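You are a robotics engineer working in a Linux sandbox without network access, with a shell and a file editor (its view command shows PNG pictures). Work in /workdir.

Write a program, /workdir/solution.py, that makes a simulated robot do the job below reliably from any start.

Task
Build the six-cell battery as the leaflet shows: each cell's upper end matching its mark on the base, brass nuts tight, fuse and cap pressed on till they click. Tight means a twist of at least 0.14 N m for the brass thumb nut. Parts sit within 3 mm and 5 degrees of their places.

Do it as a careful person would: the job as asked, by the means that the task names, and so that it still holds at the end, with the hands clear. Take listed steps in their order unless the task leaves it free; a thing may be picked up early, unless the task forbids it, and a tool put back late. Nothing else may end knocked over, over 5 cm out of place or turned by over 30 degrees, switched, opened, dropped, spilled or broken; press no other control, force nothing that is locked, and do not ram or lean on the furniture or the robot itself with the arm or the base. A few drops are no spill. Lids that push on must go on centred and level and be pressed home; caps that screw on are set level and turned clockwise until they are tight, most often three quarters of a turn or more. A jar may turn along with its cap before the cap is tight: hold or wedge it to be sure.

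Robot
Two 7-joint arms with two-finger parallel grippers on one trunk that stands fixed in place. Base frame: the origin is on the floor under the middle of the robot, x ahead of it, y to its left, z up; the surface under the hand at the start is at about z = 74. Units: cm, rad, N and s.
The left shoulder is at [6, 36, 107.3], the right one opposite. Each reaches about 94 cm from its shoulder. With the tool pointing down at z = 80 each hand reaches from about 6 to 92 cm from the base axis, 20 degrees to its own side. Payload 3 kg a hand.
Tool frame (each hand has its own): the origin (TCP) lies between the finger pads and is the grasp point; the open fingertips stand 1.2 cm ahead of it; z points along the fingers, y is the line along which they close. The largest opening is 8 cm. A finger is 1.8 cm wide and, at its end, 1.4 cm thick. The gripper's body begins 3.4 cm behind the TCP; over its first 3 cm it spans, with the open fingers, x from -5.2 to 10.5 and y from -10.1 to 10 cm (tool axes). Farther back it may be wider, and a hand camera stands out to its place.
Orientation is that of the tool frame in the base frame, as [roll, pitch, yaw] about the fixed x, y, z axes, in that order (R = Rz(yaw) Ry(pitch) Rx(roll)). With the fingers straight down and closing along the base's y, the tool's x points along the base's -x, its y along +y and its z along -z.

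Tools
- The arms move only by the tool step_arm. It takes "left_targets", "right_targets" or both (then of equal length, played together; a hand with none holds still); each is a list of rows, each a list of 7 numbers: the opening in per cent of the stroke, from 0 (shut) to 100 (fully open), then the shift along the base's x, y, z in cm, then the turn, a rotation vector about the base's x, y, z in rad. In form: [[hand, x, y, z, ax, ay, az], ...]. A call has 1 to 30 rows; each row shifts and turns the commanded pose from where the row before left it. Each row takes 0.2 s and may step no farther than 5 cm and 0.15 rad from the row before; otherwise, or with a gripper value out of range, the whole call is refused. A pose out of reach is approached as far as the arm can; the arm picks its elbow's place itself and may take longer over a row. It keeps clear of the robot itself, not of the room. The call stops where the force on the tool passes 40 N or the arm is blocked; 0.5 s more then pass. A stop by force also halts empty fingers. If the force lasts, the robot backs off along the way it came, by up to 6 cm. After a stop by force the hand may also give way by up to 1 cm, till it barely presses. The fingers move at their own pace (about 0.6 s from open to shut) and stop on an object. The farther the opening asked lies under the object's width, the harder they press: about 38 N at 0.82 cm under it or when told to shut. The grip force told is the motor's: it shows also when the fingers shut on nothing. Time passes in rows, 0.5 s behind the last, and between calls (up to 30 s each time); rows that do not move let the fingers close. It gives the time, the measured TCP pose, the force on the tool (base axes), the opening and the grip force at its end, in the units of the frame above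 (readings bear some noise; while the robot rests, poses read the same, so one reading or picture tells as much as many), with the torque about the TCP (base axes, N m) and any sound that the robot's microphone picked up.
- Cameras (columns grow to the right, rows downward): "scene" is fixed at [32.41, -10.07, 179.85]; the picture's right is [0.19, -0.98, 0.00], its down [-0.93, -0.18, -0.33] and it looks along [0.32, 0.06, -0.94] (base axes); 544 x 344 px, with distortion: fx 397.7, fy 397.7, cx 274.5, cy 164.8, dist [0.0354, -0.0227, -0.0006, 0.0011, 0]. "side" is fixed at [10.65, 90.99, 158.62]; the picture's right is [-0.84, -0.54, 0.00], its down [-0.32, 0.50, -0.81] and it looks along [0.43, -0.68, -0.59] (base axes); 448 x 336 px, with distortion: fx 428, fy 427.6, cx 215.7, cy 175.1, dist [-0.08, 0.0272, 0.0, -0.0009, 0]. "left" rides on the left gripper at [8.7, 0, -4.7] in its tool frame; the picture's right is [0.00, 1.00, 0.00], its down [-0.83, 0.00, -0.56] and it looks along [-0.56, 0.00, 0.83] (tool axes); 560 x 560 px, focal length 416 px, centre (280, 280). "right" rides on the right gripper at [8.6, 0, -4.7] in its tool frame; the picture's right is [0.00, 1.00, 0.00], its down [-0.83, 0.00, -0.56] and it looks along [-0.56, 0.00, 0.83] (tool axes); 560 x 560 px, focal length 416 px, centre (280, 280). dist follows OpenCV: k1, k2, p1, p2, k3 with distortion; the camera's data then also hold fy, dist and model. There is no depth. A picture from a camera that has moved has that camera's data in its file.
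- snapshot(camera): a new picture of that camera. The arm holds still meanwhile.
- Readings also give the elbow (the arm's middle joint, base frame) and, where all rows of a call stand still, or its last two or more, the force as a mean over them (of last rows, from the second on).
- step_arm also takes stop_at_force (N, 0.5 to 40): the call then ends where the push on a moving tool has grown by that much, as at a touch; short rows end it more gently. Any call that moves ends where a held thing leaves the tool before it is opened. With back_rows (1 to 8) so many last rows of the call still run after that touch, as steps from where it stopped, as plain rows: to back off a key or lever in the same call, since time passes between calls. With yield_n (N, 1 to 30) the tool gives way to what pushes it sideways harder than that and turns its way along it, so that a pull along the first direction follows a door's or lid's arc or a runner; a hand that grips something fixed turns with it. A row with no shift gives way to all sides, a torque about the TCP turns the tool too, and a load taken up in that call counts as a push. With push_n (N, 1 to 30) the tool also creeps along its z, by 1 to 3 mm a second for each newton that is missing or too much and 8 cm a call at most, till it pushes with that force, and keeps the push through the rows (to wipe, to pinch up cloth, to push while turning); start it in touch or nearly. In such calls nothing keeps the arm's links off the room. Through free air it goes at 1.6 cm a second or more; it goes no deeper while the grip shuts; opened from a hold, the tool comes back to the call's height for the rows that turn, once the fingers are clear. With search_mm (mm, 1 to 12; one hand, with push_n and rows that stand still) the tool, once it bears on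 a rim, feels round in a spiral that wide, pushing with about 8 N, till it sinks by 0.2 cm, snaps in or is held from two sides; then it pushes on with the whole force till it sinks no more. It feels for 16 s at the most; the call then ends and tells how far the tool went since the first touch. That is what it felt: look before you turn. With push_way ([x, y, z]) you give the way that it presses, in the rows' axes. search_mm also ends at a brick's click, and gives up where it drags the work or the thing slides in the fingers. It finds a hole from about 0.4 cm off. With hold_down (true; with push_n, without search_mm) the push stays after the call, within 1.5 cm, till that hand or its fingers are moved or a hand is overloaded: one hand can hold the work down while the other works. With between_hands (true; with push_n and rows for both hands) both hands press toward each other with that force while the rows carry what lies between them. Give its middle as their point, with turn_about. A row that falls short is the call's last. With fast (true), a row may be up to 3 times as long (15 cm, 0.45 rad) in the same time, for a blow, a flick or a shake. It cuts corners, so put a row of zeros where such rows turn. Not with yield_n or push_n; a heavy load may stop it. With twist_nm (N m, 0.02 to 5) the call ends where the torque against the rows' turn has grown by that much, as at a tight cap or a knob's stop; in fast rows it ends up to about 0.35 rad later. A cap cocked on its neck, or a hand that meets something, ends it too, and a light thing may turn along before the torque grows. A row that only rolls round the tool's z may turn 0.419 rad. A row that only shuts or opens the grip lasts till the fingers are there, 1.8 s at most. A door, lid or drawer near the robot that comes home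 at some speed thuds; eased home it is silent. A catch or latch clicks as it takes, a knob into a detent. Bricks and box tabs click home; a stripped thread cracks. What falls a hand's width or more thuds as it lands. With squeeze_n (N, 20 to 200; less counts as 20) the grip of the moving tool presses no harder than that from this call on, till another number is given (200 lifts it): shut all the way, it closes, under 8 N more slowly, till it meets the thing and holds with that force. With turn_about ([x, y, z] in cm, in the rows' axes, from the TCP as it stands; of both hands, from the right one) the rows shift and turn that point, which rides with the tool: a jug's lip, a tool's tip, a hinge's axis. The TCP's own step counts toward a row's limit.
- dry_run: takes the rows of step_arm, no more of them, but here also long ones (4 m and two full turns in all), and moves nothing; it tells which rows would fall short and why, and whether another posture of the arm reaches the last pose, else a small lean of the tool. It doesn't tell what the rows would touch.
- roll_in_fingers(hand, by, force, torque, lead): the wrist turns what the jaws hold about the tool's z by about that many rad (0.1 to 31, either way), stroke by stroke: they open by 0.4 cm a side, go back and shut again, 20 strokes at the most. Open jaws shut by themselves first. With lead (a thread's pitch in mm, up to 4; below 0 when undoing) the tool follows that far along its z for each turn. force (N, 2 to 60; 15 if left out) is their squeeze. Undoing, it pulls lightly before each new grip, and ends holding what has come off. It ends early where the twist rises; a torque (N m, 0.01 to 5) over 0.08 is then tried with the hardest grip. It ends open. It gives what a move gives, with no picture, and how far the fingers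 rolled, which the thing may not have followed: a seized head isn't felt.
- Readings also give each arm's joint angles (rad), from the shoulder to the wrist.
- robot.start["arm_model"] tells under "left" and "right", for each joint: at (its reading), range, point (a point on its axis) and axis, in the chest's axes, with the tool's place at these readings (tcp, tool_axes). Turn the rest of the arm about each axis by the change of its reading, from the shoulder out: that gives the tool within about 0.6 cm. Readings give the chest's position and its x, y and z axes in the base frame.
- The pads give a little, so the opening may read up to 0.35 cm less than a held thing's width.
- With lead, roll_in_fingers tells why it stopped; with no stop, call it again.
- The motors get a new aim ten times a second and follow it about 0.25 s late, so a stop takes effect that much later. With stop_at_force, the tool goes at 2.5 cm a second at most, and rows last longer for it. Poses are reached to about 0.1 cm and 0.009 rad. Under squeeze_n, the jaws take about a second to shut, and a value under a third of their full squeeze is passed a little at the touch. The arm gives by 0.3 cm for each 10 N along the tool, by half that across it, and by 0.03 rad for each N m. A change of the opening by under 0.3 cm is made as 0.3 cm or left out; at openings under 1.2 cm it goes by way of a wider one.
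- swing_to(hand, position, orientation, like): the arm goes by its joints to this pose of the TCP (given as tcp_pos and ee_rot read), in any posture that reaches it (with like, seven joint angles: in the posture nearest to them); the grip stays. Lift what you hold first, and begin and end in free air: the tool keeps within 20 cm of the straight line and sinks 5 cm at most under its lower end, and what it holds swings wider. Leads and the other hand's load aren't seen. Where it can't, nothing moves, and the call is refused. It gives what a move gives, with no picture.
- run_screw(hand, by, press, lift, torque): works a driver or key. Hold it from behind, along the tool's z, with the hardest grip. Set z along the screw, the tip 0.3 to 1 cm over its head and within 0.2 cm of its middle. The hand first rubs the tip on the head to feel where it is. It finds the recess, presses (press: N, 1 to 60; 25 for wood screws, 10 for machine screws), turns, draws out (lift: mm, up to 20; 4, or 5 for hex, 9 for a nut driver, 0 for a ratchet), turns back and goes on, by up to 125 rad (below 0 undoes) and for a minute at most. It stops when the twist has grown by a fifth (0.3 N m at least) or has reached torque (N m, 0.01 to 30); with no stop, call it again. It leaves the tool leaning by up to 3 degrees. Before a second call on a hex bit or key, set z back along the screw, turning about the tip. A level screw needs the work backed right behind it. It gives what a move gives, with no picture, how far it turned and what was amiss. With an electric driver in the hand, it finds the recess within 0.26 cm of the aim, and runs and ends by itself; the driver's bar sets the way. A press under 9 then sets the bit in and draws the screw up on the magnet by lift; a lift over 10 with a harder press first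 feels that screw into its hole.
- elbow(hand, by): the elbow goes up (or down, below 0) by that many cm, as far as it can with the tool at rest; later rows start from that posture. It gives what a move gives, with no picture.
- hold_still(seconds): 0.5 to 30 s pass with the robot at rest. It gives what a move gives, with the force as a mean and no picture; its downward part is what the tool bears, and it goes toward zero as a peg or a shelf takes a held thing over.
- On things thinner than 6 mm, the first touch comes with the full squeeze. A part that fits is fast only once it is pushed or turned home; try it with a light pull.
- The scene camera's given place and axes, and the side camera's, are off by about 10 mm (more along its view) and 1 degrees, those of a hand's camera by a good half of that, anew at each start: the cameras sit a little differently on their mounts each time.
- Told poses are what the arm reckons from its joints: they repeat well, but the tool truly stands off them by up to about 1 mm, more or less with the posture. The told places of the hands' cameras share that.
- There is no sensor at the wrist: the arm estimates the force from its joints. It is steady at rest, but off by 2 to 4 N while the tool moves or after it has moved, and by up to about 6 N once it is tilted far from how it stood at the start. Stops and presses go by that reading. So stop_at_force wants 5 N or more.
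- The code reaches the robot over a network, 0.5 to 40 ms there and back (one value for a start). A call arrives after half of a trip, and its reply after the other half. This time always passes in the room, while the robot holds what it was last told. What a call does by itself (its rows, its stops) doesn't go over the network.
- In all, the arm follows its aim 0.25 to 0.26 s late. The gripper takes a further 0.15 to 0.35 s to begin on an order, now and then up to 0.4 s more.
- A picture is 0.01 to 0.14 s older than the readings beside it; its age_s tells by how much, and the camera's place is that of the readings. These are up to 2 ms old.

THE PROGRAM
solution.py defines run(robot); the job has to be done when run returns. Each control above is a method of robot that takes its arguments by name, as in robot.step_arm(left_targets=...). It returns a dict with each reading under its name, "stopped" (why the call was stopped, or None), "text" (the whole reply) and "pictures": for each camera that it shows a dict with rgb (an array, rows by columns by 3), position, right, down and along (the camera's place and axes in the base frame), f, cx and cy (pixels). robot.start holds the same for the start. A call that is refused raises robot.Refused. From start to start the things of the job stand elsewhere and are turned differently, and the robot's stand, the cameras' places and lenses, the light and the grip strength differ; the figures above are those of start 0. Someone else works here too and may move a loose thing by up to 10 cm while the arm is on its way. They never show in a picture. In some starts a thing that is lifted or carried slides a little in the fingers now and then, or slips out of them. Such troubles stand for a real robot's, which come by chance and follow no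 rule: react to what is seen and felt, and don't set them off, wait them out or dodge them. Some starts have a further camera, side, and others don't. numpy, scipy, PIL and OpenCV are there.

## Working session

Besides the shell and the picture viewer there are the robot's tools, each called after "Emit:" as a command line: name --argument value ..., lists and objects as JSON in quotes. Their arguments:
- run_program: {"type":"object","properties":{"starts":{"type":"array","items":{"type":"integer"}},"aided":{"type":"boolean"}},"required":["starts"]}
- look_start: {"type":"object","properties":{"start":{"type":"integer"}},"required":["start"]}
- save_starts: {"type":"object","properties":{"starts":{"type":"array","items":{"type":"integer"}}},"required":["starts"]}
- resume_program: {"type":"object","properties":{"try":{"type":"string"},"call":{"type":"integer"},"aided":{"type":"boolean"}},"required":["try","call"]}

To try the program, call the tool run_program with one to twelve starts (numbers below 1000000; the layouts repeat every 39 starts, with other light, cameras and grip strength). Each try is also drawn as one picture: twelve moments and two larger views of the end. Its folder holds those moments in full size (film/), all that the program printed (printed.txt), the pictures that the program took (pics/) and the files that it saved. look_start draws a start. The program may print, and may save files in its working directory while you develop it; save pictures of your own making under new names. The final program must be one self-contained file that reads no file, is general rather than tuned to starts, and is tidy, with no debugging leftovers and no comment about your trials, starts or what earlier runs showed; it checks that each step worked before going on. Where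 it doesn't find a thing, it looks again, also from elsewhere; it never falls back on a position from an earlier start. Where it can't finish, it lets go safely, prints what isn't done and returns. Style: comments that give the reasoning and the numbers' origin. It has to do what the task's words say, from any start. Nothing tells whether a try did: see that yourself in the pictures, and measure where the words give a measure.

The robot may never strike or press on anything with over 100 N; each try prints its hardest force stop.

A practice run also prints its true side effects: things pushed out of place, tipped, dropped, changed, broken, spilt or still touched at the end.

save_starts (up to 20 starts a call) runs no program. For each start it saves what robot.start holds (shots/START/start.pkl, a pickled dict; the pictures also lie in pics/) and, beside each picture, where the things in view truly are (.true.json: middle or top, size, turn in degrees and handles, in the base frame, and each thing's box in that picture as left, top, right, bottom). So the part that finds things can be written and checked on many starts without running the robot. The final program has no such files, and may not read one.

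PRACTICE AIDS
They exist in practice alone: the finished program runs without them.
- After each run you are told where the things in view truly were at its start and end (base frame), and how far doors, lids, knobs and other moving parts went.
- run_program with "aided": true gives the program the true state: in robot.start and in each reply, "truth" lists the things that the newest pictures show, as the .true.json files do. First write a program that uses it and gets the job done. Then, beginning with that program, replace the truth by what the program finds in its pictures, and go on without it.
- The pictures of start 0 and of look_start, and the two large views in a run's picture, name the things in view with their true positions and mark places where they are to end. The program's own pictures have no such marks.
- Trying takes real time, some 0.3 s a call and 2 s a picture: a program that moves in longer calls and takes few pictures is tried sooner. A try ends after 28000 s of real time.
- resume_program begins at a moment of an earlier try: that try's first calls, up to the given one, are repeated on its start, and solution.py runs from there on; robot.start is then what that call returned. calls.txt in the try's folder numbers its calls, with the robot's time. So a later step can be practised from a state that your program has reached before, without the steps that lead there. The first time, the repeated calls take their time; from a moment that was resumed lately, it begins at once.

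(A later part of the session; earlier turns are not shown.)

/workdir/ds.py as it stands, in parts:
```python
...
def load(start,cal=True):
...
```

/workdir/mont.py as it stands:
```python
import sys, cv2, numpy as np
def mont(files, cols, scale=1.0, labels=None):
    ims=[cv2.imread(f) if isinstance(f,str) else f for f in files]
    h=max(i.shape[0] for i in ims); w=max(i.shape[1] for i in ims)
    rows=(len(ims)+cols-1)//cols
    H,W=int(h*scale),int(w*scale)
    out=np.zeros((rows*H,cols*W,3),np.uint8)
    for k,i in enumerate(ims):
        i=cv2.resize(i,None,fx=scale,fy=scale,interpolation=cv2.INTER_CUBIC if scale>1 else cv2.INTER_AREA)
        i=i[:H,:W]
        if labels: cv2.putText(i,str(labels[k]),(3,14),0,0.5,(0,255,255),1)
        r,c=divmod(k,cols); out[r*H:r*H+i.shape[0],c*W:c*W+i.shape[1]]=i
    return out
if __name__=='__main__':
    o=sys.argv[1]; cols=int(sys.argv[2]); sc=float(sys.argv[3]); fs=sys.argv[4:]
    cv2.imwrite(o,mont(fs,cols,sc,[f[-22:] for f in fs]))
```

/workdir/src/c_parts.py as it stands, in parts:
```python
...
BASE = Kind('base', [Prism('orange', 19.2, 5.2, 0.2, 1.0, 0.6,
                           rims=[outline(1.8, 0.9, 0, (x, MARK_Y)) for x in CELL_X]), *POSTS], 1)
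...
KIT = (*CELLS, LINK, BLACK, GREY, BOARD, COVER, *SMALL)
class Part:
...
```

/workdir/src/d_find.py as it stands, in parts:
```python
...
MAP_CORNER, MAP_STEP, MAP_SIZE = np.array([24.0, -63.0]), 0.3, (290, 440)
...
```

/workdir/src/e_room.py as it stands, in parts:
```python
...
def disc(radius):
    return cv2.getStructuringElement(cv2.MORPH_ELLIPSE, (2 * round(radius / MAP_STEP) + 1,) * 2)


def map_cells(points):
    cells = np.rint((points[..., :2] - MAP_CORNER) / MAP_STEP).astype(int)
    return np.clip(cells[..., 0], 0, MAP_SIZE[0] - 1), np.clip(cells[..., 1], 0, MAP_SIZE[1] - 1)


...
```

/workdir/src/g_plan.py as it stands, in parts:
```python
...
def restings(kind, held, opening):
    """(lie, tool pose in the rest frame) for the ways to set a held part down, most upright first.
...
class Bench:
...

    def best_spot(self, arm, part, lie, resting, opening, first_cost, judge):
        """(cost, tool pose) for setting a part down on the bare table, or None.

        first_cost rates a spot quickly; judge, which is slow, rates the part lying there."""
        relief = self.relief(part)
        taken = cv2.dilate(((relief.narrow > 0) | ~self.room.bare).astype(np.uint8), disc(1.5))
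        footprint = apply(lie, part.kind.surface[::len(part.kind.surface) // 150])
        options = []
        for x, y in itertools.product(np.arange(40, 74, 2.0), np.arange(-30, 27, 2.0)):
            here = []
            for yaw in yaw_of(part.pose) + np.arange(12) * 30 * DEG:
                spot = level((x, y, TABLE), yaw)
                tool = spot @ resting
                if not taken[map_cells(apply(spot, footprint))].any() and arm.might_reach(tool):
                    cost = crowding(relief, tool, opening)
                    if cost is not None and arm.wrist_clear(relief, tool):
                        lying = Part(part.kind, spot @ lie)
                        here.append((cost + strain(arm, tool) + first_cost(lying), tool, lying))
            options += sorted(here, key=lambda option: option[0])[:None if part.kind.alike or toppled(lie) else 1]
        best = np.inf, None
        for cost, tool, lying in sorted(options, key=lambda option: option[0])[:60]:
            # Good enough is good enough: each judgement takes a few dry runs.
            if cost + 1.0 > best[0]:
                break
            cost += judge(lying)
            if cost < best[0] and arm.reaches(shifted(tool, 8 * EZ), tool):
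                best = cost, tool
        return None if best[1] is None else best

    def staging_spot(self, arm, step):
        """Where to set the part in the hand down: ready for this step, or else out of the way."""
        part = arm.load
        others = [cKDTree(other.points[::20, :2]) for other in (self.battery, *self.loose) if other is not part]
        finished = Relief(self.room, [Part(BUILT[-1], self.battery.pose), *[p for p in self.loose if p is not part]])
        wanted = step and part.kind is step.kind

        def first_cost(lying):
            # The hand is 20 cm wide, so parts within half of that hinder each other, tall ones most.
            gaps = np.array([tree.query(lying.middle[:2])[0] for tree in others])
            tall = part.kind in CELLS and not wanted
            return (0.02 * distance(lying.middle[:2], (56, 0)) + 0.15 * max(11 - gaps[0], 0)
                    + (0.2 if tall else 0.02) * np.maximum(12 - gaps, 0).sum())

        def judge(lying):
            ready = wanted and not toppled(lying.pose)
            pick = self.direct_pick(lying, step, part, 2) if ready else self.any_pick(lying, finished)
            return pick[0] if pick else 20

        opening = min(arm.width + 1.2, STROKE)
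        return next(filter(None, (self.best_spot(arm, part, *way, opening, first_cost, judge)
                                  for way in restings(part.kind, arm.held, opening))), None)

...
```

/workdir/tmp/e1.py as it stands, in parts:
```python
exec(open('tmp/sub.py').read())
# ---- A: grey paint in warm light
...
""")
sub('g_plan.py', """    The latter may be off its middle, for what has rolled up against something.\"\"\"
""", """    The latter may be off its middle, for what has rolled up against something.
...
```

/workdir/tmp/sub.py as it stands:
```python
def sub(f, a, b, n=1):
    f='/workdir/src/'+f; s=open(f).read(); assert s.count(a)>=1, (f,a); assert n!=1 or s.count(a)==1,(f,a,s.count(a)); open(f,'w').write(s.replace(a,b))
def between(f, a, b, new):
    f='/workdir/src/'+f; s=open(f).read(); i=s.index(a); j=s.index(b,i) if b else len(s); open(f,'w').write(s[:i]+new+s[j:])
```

```bash
cd /workdir && awk '$1>640 && $1<650 || $1>776 && $1<796 || $1>808 && $1<823' runs/046_start142/log.txt | grep -vE "STATE" | cut -c1-260 | sed 's/J\[[^]]*\]//' | grep -vE "swing_to|\+elbow" | head -90; grep -B8 "did not get to" runs/046_start142/log.txt | cut -c1-300
```

```text
 640.6     +step_arm {'right_targets': 3, 'stop_at_force': 6} t=813.0 R[39.71, -28.86, 75.72] F[-0.1, 0.0, 2.3] w2.88  | 
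 640.6 DOWN grey holder [ 39.931 -22.013  74.   ] 88
 641.0     +step_arm {'right_targets': 1} t=814.0 R[39.71, -28.85, 75.71] F[0.0, -0.5, 2.3] w4.2  | 
 641.4     +step_arm {'right_targets': 3} t=815.1 R[39.73, -28.86, 78.7] F[0.5, 1.3, -0.5] w4.2  | 
 641.8 PICK 0.01 left grey holder
 642.2     +step_arm {'right_targets': 5} t=816.8 R[39.68, -28.88, 99.84] F[1.4, 0.4, -0.5] w4.2  | 
 643.8     +step_arm {'left_targets': 17} t=823.2 L[36.02, -17.85, 84.73] F[-0.3, -0.3, -0.1] w5.97  | 
 644.3     picture 199 left
 644.6     +step_arm {'left_targets': 2} t=824.3 L[44.18, -18.09, 84.64] F[0.4, -0.2, -0.2] w5.97  | 
 645.0     picture 200 left
 646.4 LIES [(2, np.float64(0.69)), (2, np.float64(0.69)), (74, np.float64(0.15)), (179, np.float64(0.41))]
 646.4 INSPECT grey holder 0.7 [ 39.925 -22.1    73.979] 2 [-0.087  0.003 -0.021 -0.027  0.001  0.01 ]
 647.0 PICK 0.06 left grey holder
 647.6     +step_arm {'left_targets': 2} t=826.9 L[39.92, -18.05, 78.73] F[0.2, -0.3, 0.7] w3.99  | 
 647.9     +step_arm {'left_targets': 1, 'stop_at_force': 8} t=827.6 L[39.91, -18.05, 78.75] F[0.6, -0.3, 0.6] w3.99  | 
 648.3     picture 201 left
 648.3 TAKE left grey holder 0.0 cost 0.1 lean 2 True [0. 0. 0. 0. 0. 0.]
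 648.3 TROUBLE the grey holder is no longer where it was
 648.7 TRUTH base[66.1, 0.4, 79.4]y-87t0 link strip[66.0, 0.5, 75.3]y-87t0 black cell holder[66.1, 0.5, 76.2]y93t180 grey cell holder[33.9, -26.9, 74.6]y89t0 contact board[42.4, 6.1, 74.9]y-92t178 cover[48.0, 4.1, 75.6]y-88t90 cell[66.0, 1.7, 79.1]y121t0 cell[
 649.2     +step_arm {'left_targets': 5} t=829.1 L[39.99, -18.0, 100.04] F[0.8, -0.3, -0.6] w3.99  | 
 776.1     +step_arm {'left_targets': 4} t=1005.2 L[38.43, 8.94, 100.11] F[0.1, 0.5, -1.3] w5.97  | 
 777.7     +step_arm {'right_targets': 16} t=1010.9 R[42.02, 2.13, 78.78] F[0.9, -0.4, 2.2] w3.99  | 
 777.9     +step_arm {'right_targets': 1, 'stop_at_force': 8} t=1011.6 R[42.04, 2.11, 78.69] F[1.5, 1.4, 2.7] w3.99  | 
 778.5     picture 253 right
 778.5 TAKE right contact board 0.54 cost 0.5 lean 2 True [-0.132 -0.036 -0.003  0.     0.    -0.003]
 779.2     +step_arm {'right_targets': 10, 'stop_at_force': 7} t=1014.1 R[42.08, 2.06, 75.63] F[-0.4, -0.7, 3.3] w3.99  | 
 779.6     +step_arm {'right_targets': 1, 'squeeze_n': 200} t=1015.2 R[42.08, 2.06, 75.63] F[-0.8, -0.5, 3.2] w2.7  | 
 779.6 GRIP 2.7 2.8
 780.3     +step_arm {'right_targets': 3} t=1016.3 R[42.05, 2.0, 79.18] F[0.8, 0.4, -0.2] w2.7  | 
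 780.9     picture 254 right
 780.9 HELD contact board 0.94 1 [ 0.155 -0.012  0.263  0.006  0.006  0.002]
 780.9 PUT right contact board (0, 0) None
 784.8     +step_arm {'right_targets': 27} t=1022.3 R[43.87, 0.02, 100.08] F[0.3, 0.0, 2.3] w2.7  | 
 785.4     picture 255 right
 785.4 HELD contact board 0.77 1 [ 0.003  0.002  0.023  0.006 -0.003 -0.001]
 786.8     +step_arm {'left_targets': 12} t=1025.3 L[51.28, 10.69, 100.2] F[-0.9, -2.0, 0.5] w3.36  | 
 788.5     +step_arm {'left_targets': 16, 'stop_at_force': 7} t=1029.3 L[51.31, 1.68, 100.18] F[-1.3, -0.8, 0.0] w3.36  | 
 789.2     +step_arm {'left_targets': 1, 'squeeze_n': 200} t=1030.6 L[51.32, 1.68, 100.15] F[-1.1, -1.0, 0.0] w0.78  | 
 789.7     +step_arm {'left_targets': 1} t=1031.7 L[51.32, 1.67, 100.16] F[-1.3, -1.0, 0.0] w2.07  | 
 790.5     +step_arm {'left_targets': 6} t=1033.4 L[51.25, 10.75, 100.17] F[-1.5, -4.0, -0.4] w2.07  | 
 792.3     +step_arm {'left_targets': 12} t=1036.4 L[40.12, 50.0, 110.01] F[0.0, -1.1, 0.2] w2.07  | 
 794.2     +step_arm {'right_targets': 12} t=1040.1 R[43.89, -0.01, 100.04] F[0.7, 0.0, 1.0] w2.7  | 
 794.8     picture 256 right
 794.9 HELD contact board 0.86 1 [-0.023 -0.003  0.048  0.004 -0.008 -0.   ]
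 794.9 HANDED right False
 795.5 STAGE 1.03
 808.4     picture 260 left
 808.4 TAKE left contact board 0.41 cost 0.5 lean 2 True [ 0.033 -0.056  0.001  0.     0.    -0.   ]
 809.2     +step_arm {'left_targets': 11, 'stop_at_force': 7} t=1063.7 L[45.69, -22.19, 75.58] F[0.5, -0.4, 1.6] w3.96  | 
 809.7     +step_arm {'left_targets': 1, 'squeeze_n': 200} t=1064.8 L[45.69, -22.19, 75.57] F[0.4, -0.4, 1.6] w2.67  | 
 809.7 GRIP 2.67 2.8
 810.2     +step_arm {'left_targets': 3} t=1065.9 L[45.68, -22.15, 79.05] F[1.0, 0.2, -1.3] w2.67  | 
 810.8     picture 261 left
 810.8 HELD contact board 0.93 1 [ 0.001 -0.003  0.319 -0.    -0.001  0.003]
 810.8 PUT left contact board (0, 0) None
 814.3     +step_arm {'left_targets': 29} t=1072.3 L[52.16, -0.05, 100.01] F[-0.9, -3.4, -0.8] w2.67  | 
 815.0     picture 262 left
 815.1 HELD contact board 0.88 1 [-0.004 -0.     0.019 -0.     0.006  0.   ]
 816.3     +step_arm {'right_targets': 12} t=1075.4 R[44.77, -10.51, 100.02] F[1.1, -1.3, 1.0] w3.39  | 
 817.9     +step_arm {'right_targets': 15, 'stop_at_force': 7} t=1079.5 R[44.78, -1.53, 100.06] F[1.0, -3.6, 2.0] w3.39  | 
 818.3     +step_arm {'right_targets': 1, 'squeeze_n': 200} t=1080.6 R[44.77, -1.54, 100.06] F[1.1, -3.7, 1.9] w0.78  | 
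 818.8     +step_arm {'right_targets': 1} t=1081.7 R[44.77, -1.54, 100.06] F[1.3, -3.7, 2.0] w2.07  | 
 819.5     +step_arm {'right_targets': 7} t=1083.6 R[44.69, -10.51, 100.09] F[0.8, 0.4, 2.1] w2.07  | 
 820.6     +step_arm {'right_targets': 12} t=1086.6 R[39.91, -49.9, 109.94] F[0.1, 2.8, 1.1] w2.07  | 
 822.4     +step_arm {'left_targets': 12} t=1090.3 L[52.15, -0.09, 100.02] F[0.9, -0.8, -0.1] w2.67  | 
 822.8     picture 263 left
 822.9 HELD contact board 0.89 1 [-0.001 -0.003  0.002 -0.     0.003  0.001]
 822.9 HANDED left False
1112.2     DRY right hand would fall short: row 1, 2, 3, 4, 5, 6 (row 1: joint 5, 6 at its end (1 is at the shoulder); short by 16.1 cm and 0.017 rad; another posture of the arm reaches the last pose)
1112.4     DRY right hand would fall short: row 1, 2, 3, 4, 5, 6 (row 1: joint 5, 6 at its end (1 is at the shoulder); short by 16.1 cm and 0.017 rad; another posture of the arm reaches the last pose)
1112.7     DRY right hand would fall short: row 1, 2, 3, 4, 5, 6 (row 1: joint 5, 6 at its end (1 is at the shoulder); short by 16.1 cm and 0.017 rad; another posture of the arm reaches the last pose)
1112.7     DRY right hand would fall short: row 1 (row 1: joint 5, 6 at its end (1 is at the shoulder); short by 6.7 cm and 0.192 rad; another posture of the arm reaches the last pose)
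1112.9     DRY right hand would fall short: row 2, 3, 4, 5 (row 2: joint 5, 6 at its end (1 is at the shoulder); short by 0.3 cm and 0.122 rad; another posture of the arm reaches the last pose)
1112.9 PICK 2.58 right fuse
1113.3     +step_arm {'right_targets': 2} t=1409.4 R[50.52, -10.13, 79.34] F[0.0, 0.4, 1.8] w4.02 J[0.6, 0.7, 0.0, 1.7, 2.9, -0.6, -2.1] | 
1113.6     +step_arm {'right_targets': 1, 'stop_at_force': 8} t=1410.1 R[50.62, -10.03, 78.97] F[0.8, 0.0, 0.4] w4.02 J[0.6, 0.7, 0.1, 1.7, 2.9, -0.6, -2.1] | 
1113.6 TROUBLE the hand did not get to the fuse
```

```bash
cd /workdir && tail -22 runs/046_start144/log.txt | cut -c1-230 | sed 's/J\[[^]]*\]//'; grep -c DRY runs/046_start144/log.txt
```

```text
 257.5 TAKE left contact board 0.84 cost 0.9 lean 9 False [-0.006  0.047 -0.001  0.     0.    -0.001]
 258.3     +step_arm {'left_targets': 10, 'stop_at_force': 7} t=310.4 L[74.7, 17.62, 77.06] F[-2.2, -0.4, 1.9] w2.62  | 
 259.0     +step_arm {'left_targets': 1, 'squeeze_n': 200} t=311.5 L[74.75, 17.63, 77.19] F[-1.4, -1.0, 3.5] w1.38  | 
 259.0 GRIP 1.38 1.4
 259.9     +step_arm {'left_targets': 3} t=312.6 L[74.72, 17.68, 80.61] F[-1.9, 0.1, 0.3] w1.38  | 
 260.5     picture 67 left
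 260.5 HELD contact board 0.86 1 [-0.029  0.065  0.239  0.008  0.056 -0.004]
 260.9 SETUP contact board True
 265.7     +step_arm {'left_targets': 27} t=318.9 L[44.76, 1.41, 99.97] F[-0.3, 1.1, -0.5] w1.38  | 
 266.3     picture 68 left
 266.4 HELD contact board 0.85 1 [-0.015  0.003 -0.016  0.003 -0.001 -0.001]
 268.9     +step_arm {'right_targets': 12} t=321.9 R[54.52, -9.48, 100.03] F[-2.0, 1.8, -4.0] w4.78  | 
 271.6     +step_arm {'right_targets': 16, 'stop_at_force': 7} t=325.9 R[54.55, -0.61, 100.02] F[0.7, 0.5, -2.0] w4.78  | 
 272.6     +step_arm {'right_targets': 1, 'squeeze_n': 200} t=327.6 R[54.55, -0.61, 100.01] F[1.8, 1.1, -2.1] w2.69  | 
 273.3     +step_arm {'left_targets': 1} t=328.7 L[44.81, 1.42, 99.97] F[-0.8, 0.8, 0.6] w2.67  | 
 274.2     +step_arm {'left_targets': 6} t=330.4 L[45.26, 10.44, 100.0] F[-2.1, 0.1, -0.3] w2.67  | 
 275.8     +step_arm {'left_targets': 12} t=333.3 L[39.86, 49.89, 109.93] F[-2.8, -2.3, 0.6] w2.67  | 
 276.5     +swing_to {'hand': 'left'} t=335.0 L[39.97, 49.98, 109.99] F[-1.6, -0.3, 2.3] w2.67  | 
 277.9     +step_arm {'right_targets': 12} t=338.2 R[54.5, -0.55, 100.07] F[-0.2, -2.6, 1.5] w2.69  | 
 278.4     picture 69 right
 278.5 HELD contact board 0.97 1 [ 0.025 -0.016 -0.226  0.006  0.002 -0.004]
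 278.5 HANDED right True
0
```

```bash
cd /workdir && export PYTHONPATH=$PYTHONPATH:/workdir; ls runs/046_start144/ | head -20; cat > tmp/h3.py <<'EOF'
from dev import *
ims=[]
for d in sys.argv[1:]:
    f=sorted(glob.glob(f'runs/{d}/bench*.pkl'))[0]
    B=pickle.load(open(f,'rb')); r=B['room']
    im=np.zeros((*MAP_SIZE,3),np.uint8); im[r['bare']]=(200,200,200); im[r['clutter']>0.5]=(0,90,160); im[r['leaflets']>0]=(160,90,0)
    kinds={k.name:k for k in (BASE,*KIT)}
    for n,p in B['parts']: im[map_cells(Part(kinds[n],p).points)]=(0,0,255)
    a,b=map_cells(np.array([[40,-30],[73,26]])); cv2.rectangle(im,(int(b[0]),int(a[0])),(int(b[1]),int(a[1])),(0,255,0))
    ims.append(im[:240][::-1,::-1])
while len(ims)%3: ims.append(0*ims[0])
cv2.imwrite('pics/a.png',np.vstack([np.hstack(ims[k:k+3]) for k in range(0,len(ims),3)]))
EOF
python3 tmp/h3.py 046_start144 046_start140 046_start142 046_start148 043_start121 043_start122 043_start125 043_start127 043_start129
```

```text
bench1.pkl
bench2.pkl
calls.txt
film
film.png
kept.pkl
log.txt
pics
printed.txt
solution.py
```

View /workdir/pics/a.png

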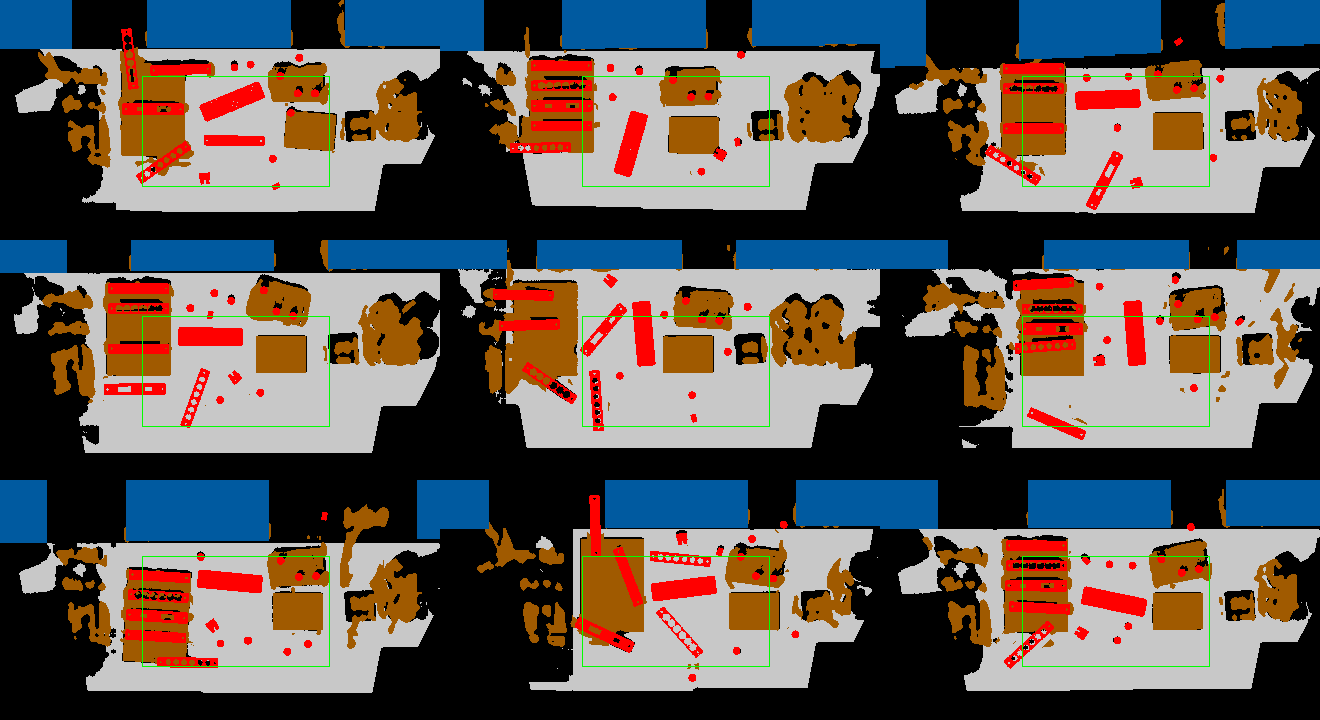

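```bash
cd /workdir && python3 - <<'EOF'
exec(open('tmp/sub.py').read())
sub('g_plan.py', "    def best_spot(self, arm, part, lie, resting, opening, first_cost, judge):", "    def best_spot(self, arm, part, lie, resting, opening, first_cost, judge, cramped=False):")
sub('g_plan.py', """        first_cost rates a spot quickly; judge, which is slow, rates the part lying there.\"\"\"""", """        first_cost rates a spot quickly; judge, which is slow, rates the part lying there.
        cramped leaves less room round the part, and goes beyond the middle that both hands reach well.\"\"\"""")
sub('g_plan.py', "astype(np.uint8), disc(1.5))\n        footprint", "astype(np.uint8), disc(0.6 if cramped else 1.5))\n        footprint")
sub('g_plan.py', """        for x, y in itertools.product(np.arange(40, 74, 2.0), np.arange(-30, 27, 2.0)):
""", """        xs, ys = ((36, 78), (-40, 37)) if cramped else ((40, 74), (-30, 27))
        for x, y in itertools.product(np.arange(*xs, 2.0), np.arange(*ys, 2.0)):
""")
sub('g_plan.py', """        return next(filter(None, (self.best_spot(arm, part, *way, opening, first_cost, judge)
                                  for way in restings(part.kind, arm.held, opening))), None)""", """        return next(filter(None, (self.best_spot(arm, part, *way, opening, first_cost, judge, cramped)
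                                  for way in restings(part.kind, arm.held, opening) for cramped in (False, True))), None)""")
EOF
./sm 043; for s in 133 139; do echo == $s; grep -E "FOUND|TROUBLE|TRUTH.*link.*cell.*nut" runs/043_start$s/log.txt | python3 -c "
import sys,re
for l in sys.stdin:
    if 'FOUND' in l: l=l[:13]+' '.join(re.findall(r'(?:plus |minus)\[[^\]]*\]t\d+s[\d.]+',l))+'\n'
    if 'TRUTH' in l: l=l[:13]+' '.join(re.findall(r'cell\[[^\]]*\]y-?\d+t\d+',l))+'\n'
    print(l[:260].rstrip())"; done
```

```text
121 1035.8 vba li bl pl mi pl mi pl vmi mi gr co co nu10.51 nu10.52 vfu fu10.76 P20* ca10.32 P20*
122 1269.5 vba li bl pl mi pl mi pl mi gr [grey holder did not stay in its pl] [base was not found] [base was not found] [base was not found] [base was not found] [base was not found] [base was not found] [base was not found] [base was not found] [base was not found] [base was not found] [base was not found]
125 1089.4 vnu li bl [plus cell slipped out of fingers] pl mi pl mi pl mi gr co co nu10.51 nu10.5 vfu fu10.98 P20* ca10.64 ca'10.24 P20 P28*
127 1270.5 [grey holder is no longer where it ] li bl pl mi pl mi pl vmi mi gr co co [cover slipped out of fingers] co nu10.53 nu [nut slipped out of fingers] nu10.59 vfu fu [fuse slipped out of fingers] vfu fu10.97 P20* ca10.33
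129 1512.7 [nut is no longer where it was] vnu li bl pl mi mi' mi' pl mi pl mi gr co co nu [nut slipped out of fingers] nu10.54 nu [nut slipped out of fingers] nu11.23 nu'11.24 nu'11.26 [nut slipped out of fingers] nu10.54 vfu fu10.87 P20* ca [cap slipped out of fingers] [cap is not where it seemed to be] [fingers did not get hold of cap] vca vca vca ca10.33 P20*
131 1625.0 vba li [link strip slipped out of fingers] li bl pl mi pl mi pl mi gr co co' co nu10.58 nu [nut slipped out of fingers] [fingers met something beside nut] [fingers met something beside nut] [fingers met something beside nut] [fingers met something beside nut] [fingers met something beside nut] [fingers met something beside nut] [nut is not where it seemed to be] nu10.48 vfu fu11.07 P20* ca10.38 P20*
132 931.7 vmi li bl pl mi pl mi pl pl' mi gr co co nu10.55 vnu nu10.58 fu10.74 P20* vca ca10.27 P20*
133 1163.7 vnu li bl pl mi pl mi [plus cell was not found] [plus cell was not found] pl mi gr [grey holder slipped out of fingers] gr co co nu10.52 nu10.54 fu10.77 P20* ca10.36 P20*
136 1281.5 li bl pl mi pl mi pl [plus cell did not stay in its plac] [plus cell slipped out of fingers] vpl pl mi gr co co nu10.47 nu10.57 fu10.95 P20 P28* [cap is no longer where it was] ca10.32 P20*
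138 1122.2 vba li bl pl mi pl mi pl mi gr co co nu10.5 [nut is no longer where it was] nu10.58 fu10.82 P20* ca10.39 P20*
139 1310.2 vba li bl pl mi [plus cell slipped out of fingers] [plus cell slipped out of fingers] pl mi [plus cell was not found] pl mi gr gr' gr' co co' co nu10.55 vnu nu10.55 [fuse is no longer where it was] fu11.02 P20* ca10.33 P20*
155 1368.3 vba li bl pl mi pl mi pl mi vgr gr co co nu10.54 [nut is no longer where it was] nu10.56 vfu vfu vfu vfu fu10.82 P20* ca10.72 ca'10.73 ca'10.71 vca ca10.31 P20*
== 133
 218.2 FOUND plus [ 78.8 -11.3  77.6]t0s0.62 plus [71.   0.  77.8]t0s0.58 minus[ 71.4 -13.2  78.2]t0s0.50 minus[ 66.5 -18.6  78.2]t0s0.45 minus[ 66.8 -23.8  78.2]t0s0.44
 457.0 TROUBLE the plus cell was not found
 457.4 TRUTH cell[63.3, 10.1, 79.1]y140t0 cell[66.4, -18.6, 78.1]y-87t180 cell[31.8, -12.4, 77.5]y-147t0 cell[63.9, 2.9, 79.1]y-53t180 cell[63.7, 5.3, 79.1]y-110t0 cell[63.5, 7.7, 79.1]y-52t180
 533.0 FOUND minus[ 66.5 -18.6  78.2]t0s0.44
 533.0 TROUBLE the plus cell was not found
 538.1 TRUTH cell[63.3, 10.1, 79.1]y140t0 cell[66.4, -18.6, 78.1]y-87t180 cell[31.8, -12.4, 77.5]y-147t0 cell[63.9, 2.9, 79.1]y-53t180 cell[63.7, 5.3, 79.1]y-110t0 cell[63.5, 7.7, 79.1]y-52t180
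 642.1 FOUND plus [ 31.8 -12.5  77.4]t0s0.77 minus[ 66.5 -18.6  78.2]t0s0.50
 714.9 TROUBLE the grey holder slipped out of the fingers
 715.3 TRUTH cell[63.3, 10.1, 79.1]y140t0 cell[64.3, -1.9, 79.1]y-52t180 cell[64.1, 0.5, 79.1]y-128t0 cell[63.9, 2.9, 79.1]y-53t180 cell[63.7, 5.3, 79.1]y-110t0 cell[63.5, 7.7, 79.1]y-52t180
 829.9 FOUND
1163.7 TRUTH cell[63.3, 10.0, 79.1]y141t0 cell[64.3, -1.9, 79.1]y-52t180 cell[64.1, 0.4, 79.1]y-128t0 cell[64.0, 2.8, 79.1]y-53t180 cell[63.8, 5.2, 79.1]y-110t0 cell[63.5, 7.6, 79.1]y-52t180
== 139
 200.9 FOUND plus [ 70.8 -28.7  77.6]t0s0.69 plus [ 81.4 -18.9  77.6]t0s0.64 plus [77.5 10.8 77.5]t0s0.61 minus[ 68.8 -20.   78.2]t0s0.54 minus[73.7 -9.5 78.1]t0s0.51 minus[ 68.7 -14.8  78.2]t0s0.44
 354.9 FOUND plus [ 81.4 -18.9  77.6]t0s0.74 plus [ 70.8 -28.7  77.6]t0s0.65 plus [77.5 10.7 77.6]t0s0.56 minus[ 68.8 -20.   78.2]t0s0.50 minus[73.7 -9.5 78.2]t0s0.50 minus[ 68.7 -14.8  78.2]t0s0.48
 492.7 TROUBLE the plus cell slipped out of the fingers
 493.2 TRUTH cell[65.0, 7.8, 79.1]y173t0 cell[63.2, 6.3, 79.1]y-110t180 cell[81.3, -18.9, 77.5]y-143t0 cell[73.6, -9.4, 78.1]y-88t180 cell[77.7, 10.8, 77.5]y3t0 cell[68.7, -20.0, 78.1]y-88t180
 593.8 FOUND plus [ 81.4 -19.   77.6]t0s0.72 plus [77.6 10.8 77.6]t0s0.64 minus[ 68.8 -20.   78.2]t0s0.53 minus[73.7 -9.5 78.2]t0s0.48
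 605.4 TROUBLE the plus cell slipped out of the fingers
 605.8 TRUTH cell[65.0, 7.8, 79.1]y173t0 cell[63.2, 6.3, 79.1]y-110t180 cell[81.3, -18.9, 77.5]y-143t0 cell[73.6, -9.4, 78.1]y-88t180 cell[77.7, 10.8, 77.5]y4t0 cell[68.7, -20.0, 78.1]y-88t180
 664.2 FOUND plus [ 81.4 -18.9  77.6]t0s0.67 minus[73.7 -9.5 78.2]t0s0.50 minus[ 68.8 -20.   78.2]t0s0.46
 721.8 TROUBLE the plus cell was not found
 722.1 TRUTH cell[65.0, 7.8, 79.1]y173t0 cell[63.2, 6.3, 79.1]y-110t180 cell[61.3, 4.8, 79.1]y-165t0 cell[73.6, -9.4, 78.1]y-88t180 cell[77.7, 10.8, 77.5]y4t0 cell[59.4, 3.3, 79.1]y-110t180
 844.4 FOUND plus [77.6 10.7 77.6]t0s0.63 minus[73.7 -9.5 78.2]t0s0.49
1191.4 TROUBLE the fuse is no longer where it was
1191.8 TRUTH cell[65.0, 7.8, 79.1]y173t0 cell[63.2, 6.4, 79.1]y-110t180 cell[61.3, 4.8, 79.1]y-165t0 cell[55.7, 0.4, 79.1]y-109t180 cell[57.5, 1.9, 79.1]y-108t0 cell[59.4, 3.4, 79.1]y-110t180
1228.9 FOUND
1310.2 TRUTH cell[65.1, 7.8, 79.1]y173t0 cell[63.2, 6.4, 79.1]y-110t180 cell[61.3, 4.8, 79.1]y-165t0 cell[55.7, 0.4, 79.1]y-109t180 cell[57.6, 1.9, 79.1]y-108t0 cell[59.4, 3.4, 79.1]y-110t180
```

```bash
cd /workdir && ./ls_ 043_start129 200 | grep -vE "STATE|DRY" | sed 's/np.float64//g' | awk '/IN 10.54/{c++} c>=1' | sed -n 12,75p | cut -c1-190
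```

```text
 998.2 GRIP 1.86 1.95
 999.6 HELD nut 1.23 0 [-0.075 -0.075  0.097 -0.    -0.    -0.   ]
 999.8 PUT left nut (0, 0) ((3.9046591815061955), 10.0)
1000.4 TROUBLE the nut slipped out of the fingers
1000.8 TRUTH base[59.5, -1.4, 79.4]y-102t0 link strip[59.5, -1.4, 75.3]y78t0 black cell holder[59.5, -1.4, 76.2]y-101t0 grey cell holder[59.5, -1.4, 82.2]y79t0 contact board[59.5, -1.4, 83.8
1021.9 SURVEYED
1065.7 FOUND base[59.5 -1.6 74.6]t0s0.56 nut[48.9 -0.5 75.1]t2s0.64 cap[71.8  7.  75.2]t0s0.65 fuse[49.6  8.  74.6]t2s0.84
1069.0 PICK 0.61 left nut
1078.3 LIES [(2, (0.76)), (97, (0.48)), (177, (0.54))]
1078.3 INSPECT nut 0.82 [48.681 -0.469 74.353] 2 [-0.241  0.039  0.009 -0.001  0.038 -0.   ]
1079.3 PICK 0.54 left nut
1080.5 TAKE left nut 0.66 cost 0.0 lean 0 True [-0.119  0.012 -0.     0.     0.     0.   ]
1081.7 GRIP 1.86 1.95
1083.2 HELD nut 0.9 0 [-0.048 -0.048 -0.121  0.     0.     0.   ]
1083.3 PUT left nut (0, 0) ((3.896707195908291), 10.0)
1087.8 LOCATE 2 0.44 0.44 [59.507 -1.439 74.   ] [-0.121  0.013  0.     0.     0.     0.002]
1089.0 HELD nut 1.13 0 [-0.051 -0.051  0.006  0.     0.     0.   ]
1090.4 HELD nut 1.18 0 [-0.04  -0.04  -0.033  0.     0.     0.   ]
1091.1 LOCATE 3 0.35 0.35 [59.687 -1.479 74.001] [0.003 0.185 0.001 0.    0.    0.009]
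1093.6 AT [-7.955  0.22  11.242 -8.392 -0.191 11.242]
1096.4 HELD nut 1.12 0 [-0.002 -0.002  0.012  0.     0.     0.   ]
1096.4 IN 11.23 False
1097.7 PUT left nut (0.09, 0) ((3.8866536357872685), 10.0)
1099.7 LOCATE 2 0.45 0.45 [59.741 -1.504 74.   ] [ 0.015  0.058 -0.001 -0.    -0.    -0.005]
1100.9 HELD nut 1.19 0 [ 0.    -0.     0.011  0.     0.     0.   ]
1102.4 HELD nut 1.17 0 [-0.001 -0.001 -0.019  0.     0.     0.   ]
1103.4 LOCATE 3 0.37 0.37 [59.659 -1.441 74.002] [-0.046 -0.093  0.002  0.     0.    -0.004]
1105.0 AT [-8.05   0.23  11.255 -8.49  -0.178 11.255]
1108.4 HELD nut 1.13 0 [-0.    -0.     0.022  0.     0.     0.   ]
1108.4 IN 11.24 False
1109.7 PUT left nut (-0.09, 0) ((3.8960549565276374), 10.0)
1113.3 LOCATE 2 0.38 0.38 [59.689 -1.503 74.   ] [ 0.055  0.042 -0.001 -0.    -0.     0.009]
1114.6 HELD nut 1.19 0 [0. 0. 0. 0. 0. 0.]
1116.4 HELD nut 1.14 0 [-0.001 -0.001 -0.01   0.     0.     0.   ]
1117.1 LOCATE 3 0.52 0.52 [59.582 -1.455 74.   ] [-0.027 -0.114  0.    -0.    -0.    -0.01 ]
1119.1 AT [-7.896  0.219 11.255 -8.332 -0.192 11.258]
1122.1 HELD nut 1.1 0 [0.001 0.001 0.012 0.    0.    0.   ]
1122.2 IN 11.26 False
1127.6 STAGE 0.83
1129.8 TROUBLE the nut slipped out of the fingers
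1130.2 TRUTH base[59.5, -1.4, 79.4]y-102t0 link strip[59.5, -1.4, 75.3]y78t0 black cell holder[59.5, -1.4, 76.2]y-101t0 grey cell holder[59.5, -1.4, 82.2]y79t0 contact board[59.5, -1.4, 83.8
1148.2 SURVEYED
1166.8 FOUND base[59.4 -1.4 74.6]t0s0.58 nut[ 48.4 -14.4  74.8]t3s0.72 cap[71.8  7.1 75. ]t1s0.86 fuse[49.5  8.  74.6]t2s0.82
1169.2 PICK 0.59 right nut
1178.4 LIES [(2, (0.61)), (94, (0.49)), (176, (0.45))]
1178.4 INSPECT nut 0.64 [ 48.439 -14.494  74.102] 2 [-0.027 -0.05   0.078 -0.019  0.069 -0.008]
1179.7 PICK 0.5 right nut
1180.8 TAKE right nut 0.76 cost 0.0 lean 0 True [-0.02  -0.036  0.     0.     0.    -0.   ]
1181.9 GRIP 1.91 1.95
1183.1 HELD nut 1.33 0 [ 0.005 -0.009  0.044  0.     0.     0.   ]
1183.2 PUT right nut (0, 0) ((5.3095416549561865), 10.0)
1188.6 LOCATE 2 0.61 0.61 [59.527 -1.402 74.   ] [0.016 0.082 0.    0.    0.    0.003]
1190.3 HELD nut 1.32 0 [-0.003  0.005 -0.001  0.     0.    -0.   ]
1191.7 HELD nut 1.33 0 [ 0.    -0.001  0.002  0.     0.    -0.   ]
1192.1 LOCATE 3 0.62 0.62 [59.525 -1.405 74.   ] [ 0.004 -0.001  0.     0.    -0.     0.   ]
1194.8 AT [-8.323  0.23  11.242 -7.986 -0.266 11.244]
1199.0 HELD nut 1.33 0 [-0.002  0.004  0.008 -0.     0.    -0.   ]
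1199.0 IN 10.54 False
1210.9 STROKE 5.24 True -1.04 37.7
1213.2 NUT 0.9 [-8.214  0.027 10.488]
1216.2 LOCATE 2 0.69 0.69 [59.61  -1.364 74.011] [-0.057  0.075  0.011  0.01  -0.003 -0.003]
1216.7 SEEN nut 0.39 [-8.545 -0.014 10.471 -7.945 -0.014 10.442]
1217.1 TRUTH base[59.4, -1.4, 79.4]y-101t0 nut[61.1, 6.6, 85.0]y-14t0 nut[57.8, -9.4, 85.0]y56t0
1217.5 PICK 2.62 left fuse
```

```bash
cd /workdir && ./ls_ 043_start155 200 | grep -vE "STATE|DRY" | sed 's/np.float64//g' | awk '/INSPECT fuse/{c++} c>=1' | head -90 | cut -c1-150
```

```text
1139.1 INSPECT fuse 0.83 [66.258  6.222 73.864] 1 [-0.009  0.011 -0.372 -0.048 -0.023 -0.006]
1140.4 PICK 2.06 right fuse
1141.5 TAKE right fuse 0.87 cost 0.0 lean 0 True [-0.017  0.038 -0.    -0.    -0.     0.001]
1142.6 GRIP 2.82 2.85
1143.8 HELD fuse 1.22 0 [-0.009  0.004 -0.003 -0.    -0.     0.001]
1143.9 PUT right fuse (0, 0) None
1147.0 STAGE 1.33
1148.5 HELD fuse 1.33 0 [-0.004  0.014 -0.011  0.     0.     0.   ]
1149.0 DOWN fuse [70.016  1.859 74.   ] -76
1149.9 PICK 2.07 right fuse
1156.9 LIES [(1, (0.78)), (65, 0.19), (88, (0.23))]
1157.0 INSPECT fuse 0.85 [69.939  1.846 74.029] 1 [-0.007 -0.077  0.029  0.009 -0.016 -0.006]
1157.9 PICK 2.07 right fuse
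1158.9 TAKE right fuse 0.87 cost 0.0 lean 0 True [ 0.026  0.004  0.     0.    -0.     0.002]
1160.1 GRIP 2.78 2.85
1161.5 HELD fuse 1.3 0 [-0.021  0.028  0.002  0.     0.     0.002]
1161.5 PUT right fuse (0, 0) None
1164.3 STAGE 1.33
1165.2 HELD fuse 1.24 0 [ 0.002  0.025 -0.014  0.    -0.     0.001]
1165.8 DOWN fuse [69.997  1.865 74.   ] -76
1166.7 PICK 2.07 right fuse
1177.6 LIES [(1, (0.75)), (117, 0.21), (89, (0.21))]
1177.7 INSPECT fuse 0.83 [69.937  1.833 74.   ] 1 [ 0.016 -0.067  0.     0.01  -0.019 -0.019]
1178.9 PICK 2.07 right fuse
1180.1 TAKE right fuse 0.83 cost 0.0 lean 0 True [-0.011  0.001  0.     0.     0.     0.   ]
1181.1 GRIP 2.78 2.85
1182.4 HELD fuse 1.33 0 [-0.017  0.034  0.007  0.    -0.    -0.   ]
1182.5 PUT right fuse (0, 0) None
1185.9 STAGE 1.33
1187.1 HELD fuse 1.26 0 [ 0.002  0.021 -0.011  0.     0.     0.002]
1187.6 DOWN fuse [70.015  1.921 74.   ] -76
1188.7 PICK 0.98 left fuse
1202.4 LIES [(1, (0.6)), (63, 0.11), (90, 0.1)]
1202.4 INSPECT fuse 0.67 [69.998  1.736 74.081] 1 [ 0.177 -0.06   0.081  0.004  0.008  0.002]
1203.9 PICK 2.07 right fuse
1206.7 TAKE right fuse 0.82 cost 0.0 lean 0 True [-0.169 -0.105  0.     0.    -0.    -0.005]
1207.9 GRIP 2.82 2.85
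1209.1 HELD fuse 1.29 0 [-0.014  0.037 -0.005 -0.     0.    -0.001]
1209.1 PUT right fuse (0, 0) None
1211.4 STAGE 1.33
1212.6 HELD fuse 1.33 0 [ 0.006  0.022 -0.011 -0.     0.     0.001]
1213.2 DOWN fuse [70.01   2.017 74.   ] -76
1214.2 PICK 0.98 left fuse
1227.1 LIES [(1, (0.61)), (58, 0.1), (118, 0.09)]
1227.1 INSPECT fuse 0.68 [69.998  1.848 74.042] 1 [ 0.162 -0.052  0.042  0.009  0.001  0.002]
1228.4 PICK 0.98 left fuse
1230.0 TAKE left fuse 0.71 cost 0.8 lean 23 True [ 0.007  0.198  0.001  0.    -0.    -0.   ]
1231.1 GRIP 2.78 2.85
1232.3 HELD fuse 1.15 0 [ 0.021  0.012  0.049 -0.     0.     0.002]
1232.4 PUT left fuse (0, 0) (0.0, 10.5)
1237.8 LOCATE 2 0.57 0.57 [54.414 -4.197 74.   ] [-0.008  0.091 -0.164  0.002 -0.001 -0.001]
1240.6 HELD fuse 1.22 0 [ 0.016  0.015 -0.007 -0.    -0.     0.001]
1243.9 HELD fuse 1.22 0 [ 0.015  0.015  0.002 -0.    -0.     0.002]
1244.3 LOCATE 3 0.63 0.63 [54.414 -4.201 74.   ] [-0.003  0.003  0.     0.     0.     0.   ]
1249.1 AT [ 2.92   0.021 12.131  3.52   0.022 12.13 ]
1259.2 HELD fuse 1.11 0 [ 0.001  0.018  0.001 -0.    -0.     0.   ]
1259.2 IN 10.82 False
1264.2 LOCATE 2 0.48 0.48 [54.402 -4.111 74.   ] [ 0.066 -0.063 -0.    -0.    -0.     0.006]
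1264.5 SEEN fuse 0.6 [ 2.865 -0.061 11.106  3.465 -0.058 11.105]
1272.5 PRESSED 20 0.11 True
1276.9 LOCATE 2 0.44 0.44 [54.422 -4.159 74.   ] [-0.045  0.026 -0.     0.     0.    -0.003]
1277.3 SEEN fuse 0.65 [ 2.862 -0.049 10.587  3.462 -0.047 10.589]
1277.9 TRUTH base[54.3, -4.1, 79.4]y142t0 purple fuse[51.9, -2.2, 84.9]y142t0
1278.5 PICK 0.52 right cap
1283.9 LIES [(0, (0.96)), (82, (0.37)), (85, (0.66)), (180, (0.78))]
1283.9 INSPECT cap 0.96 [45.872 -8.139 74.027] 0 [ 0.023  0.009 -0.016 -0.021  0.002 -0.   ]
1284.4 PICK 0.55 right cap
1285.5 TAKE right cap 0.96 cost 0.3 lean 8 True [ 0.009 -0.017  0.     0.    -0.    -0.001]
1286.6 GRIP 2.05 2.15
1287.8 HELD cap 1.02 0 [ 0.     0.     0.156 -0.     0.     0.001]
1287.9 PUT right cap (0, 0) (0.0, 10.35)
1291.4 LOCATE 2 0.63 0.63 [54.396 -3.934 74.   ] [ 0.16  -0.161  0.     0.    -0.    -0.003]
1292.9 HELD cap 0.96 0 [ 0.015  0.    -0.046  0.     0.     0.007]
1294.3 HELD cap 1.19 0 [ 0.    0.    0.04 -0.    0.    0.  ]
1294.7 LOCATE 3 0.61 0.61 [54.4   -3.924 74.   ] [ 0.003 -0.01   0.     0.     0.     0.001]
1295.3 AT [-4.292  0.001 11.242 -3.692  0.001 11.24 ]
1299.2 HELD cap 1.22 0 [-0.003  0.     0.007 -0.     0.     0.002]
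1299.2 IN 10.72 False
1302.7 PUT right cap (0.09, 0) (0.0, 10.35)
1305.6 LOCATE 2 0.62 0.62 [54.407 -3.907 74.   ] [ 0.005 -0.018 -0.    -0.     0.    -0.002]
1306.7 HELD cap 1.01 0 [-0.     0.     0.001 -0.     0.     0.   ]
1308.3 HELD cap 1.22 0 [-0.003  0.    -0.005 -0.    -0.    -0.   ]
1308.8 LOCATE 3 0.63 0.63 [54.425 -3.897 74.001] [-0.007 -0.019  0.     0.     0.     0.002]
1309.4 AT [-4.303 -0.116 11.254 -3.703 -0.121 11.253]
1313.4 HELD cap 1.25 0 [ 0.009 -0.     0.003 -0.     0.     0.003]
1313.4 IN 10.73 False
1316.2 PUT right cap (-0.09, 0) (0.0, 10.35)
1318.8 LOCATE 2 0.62 0.62 [54.377 -3.902 74.   ] [ 0.034  0.034 -0.    -0.    -0.    -0.002]
1320.1 HELD cap 1.03 0 [ 0.002  0.     0.002 -0.     0.     0.001]
1321.6 HELD cap 1.19 0 [-0.001  0.    -0.002 -0.     0.     0.001]
```

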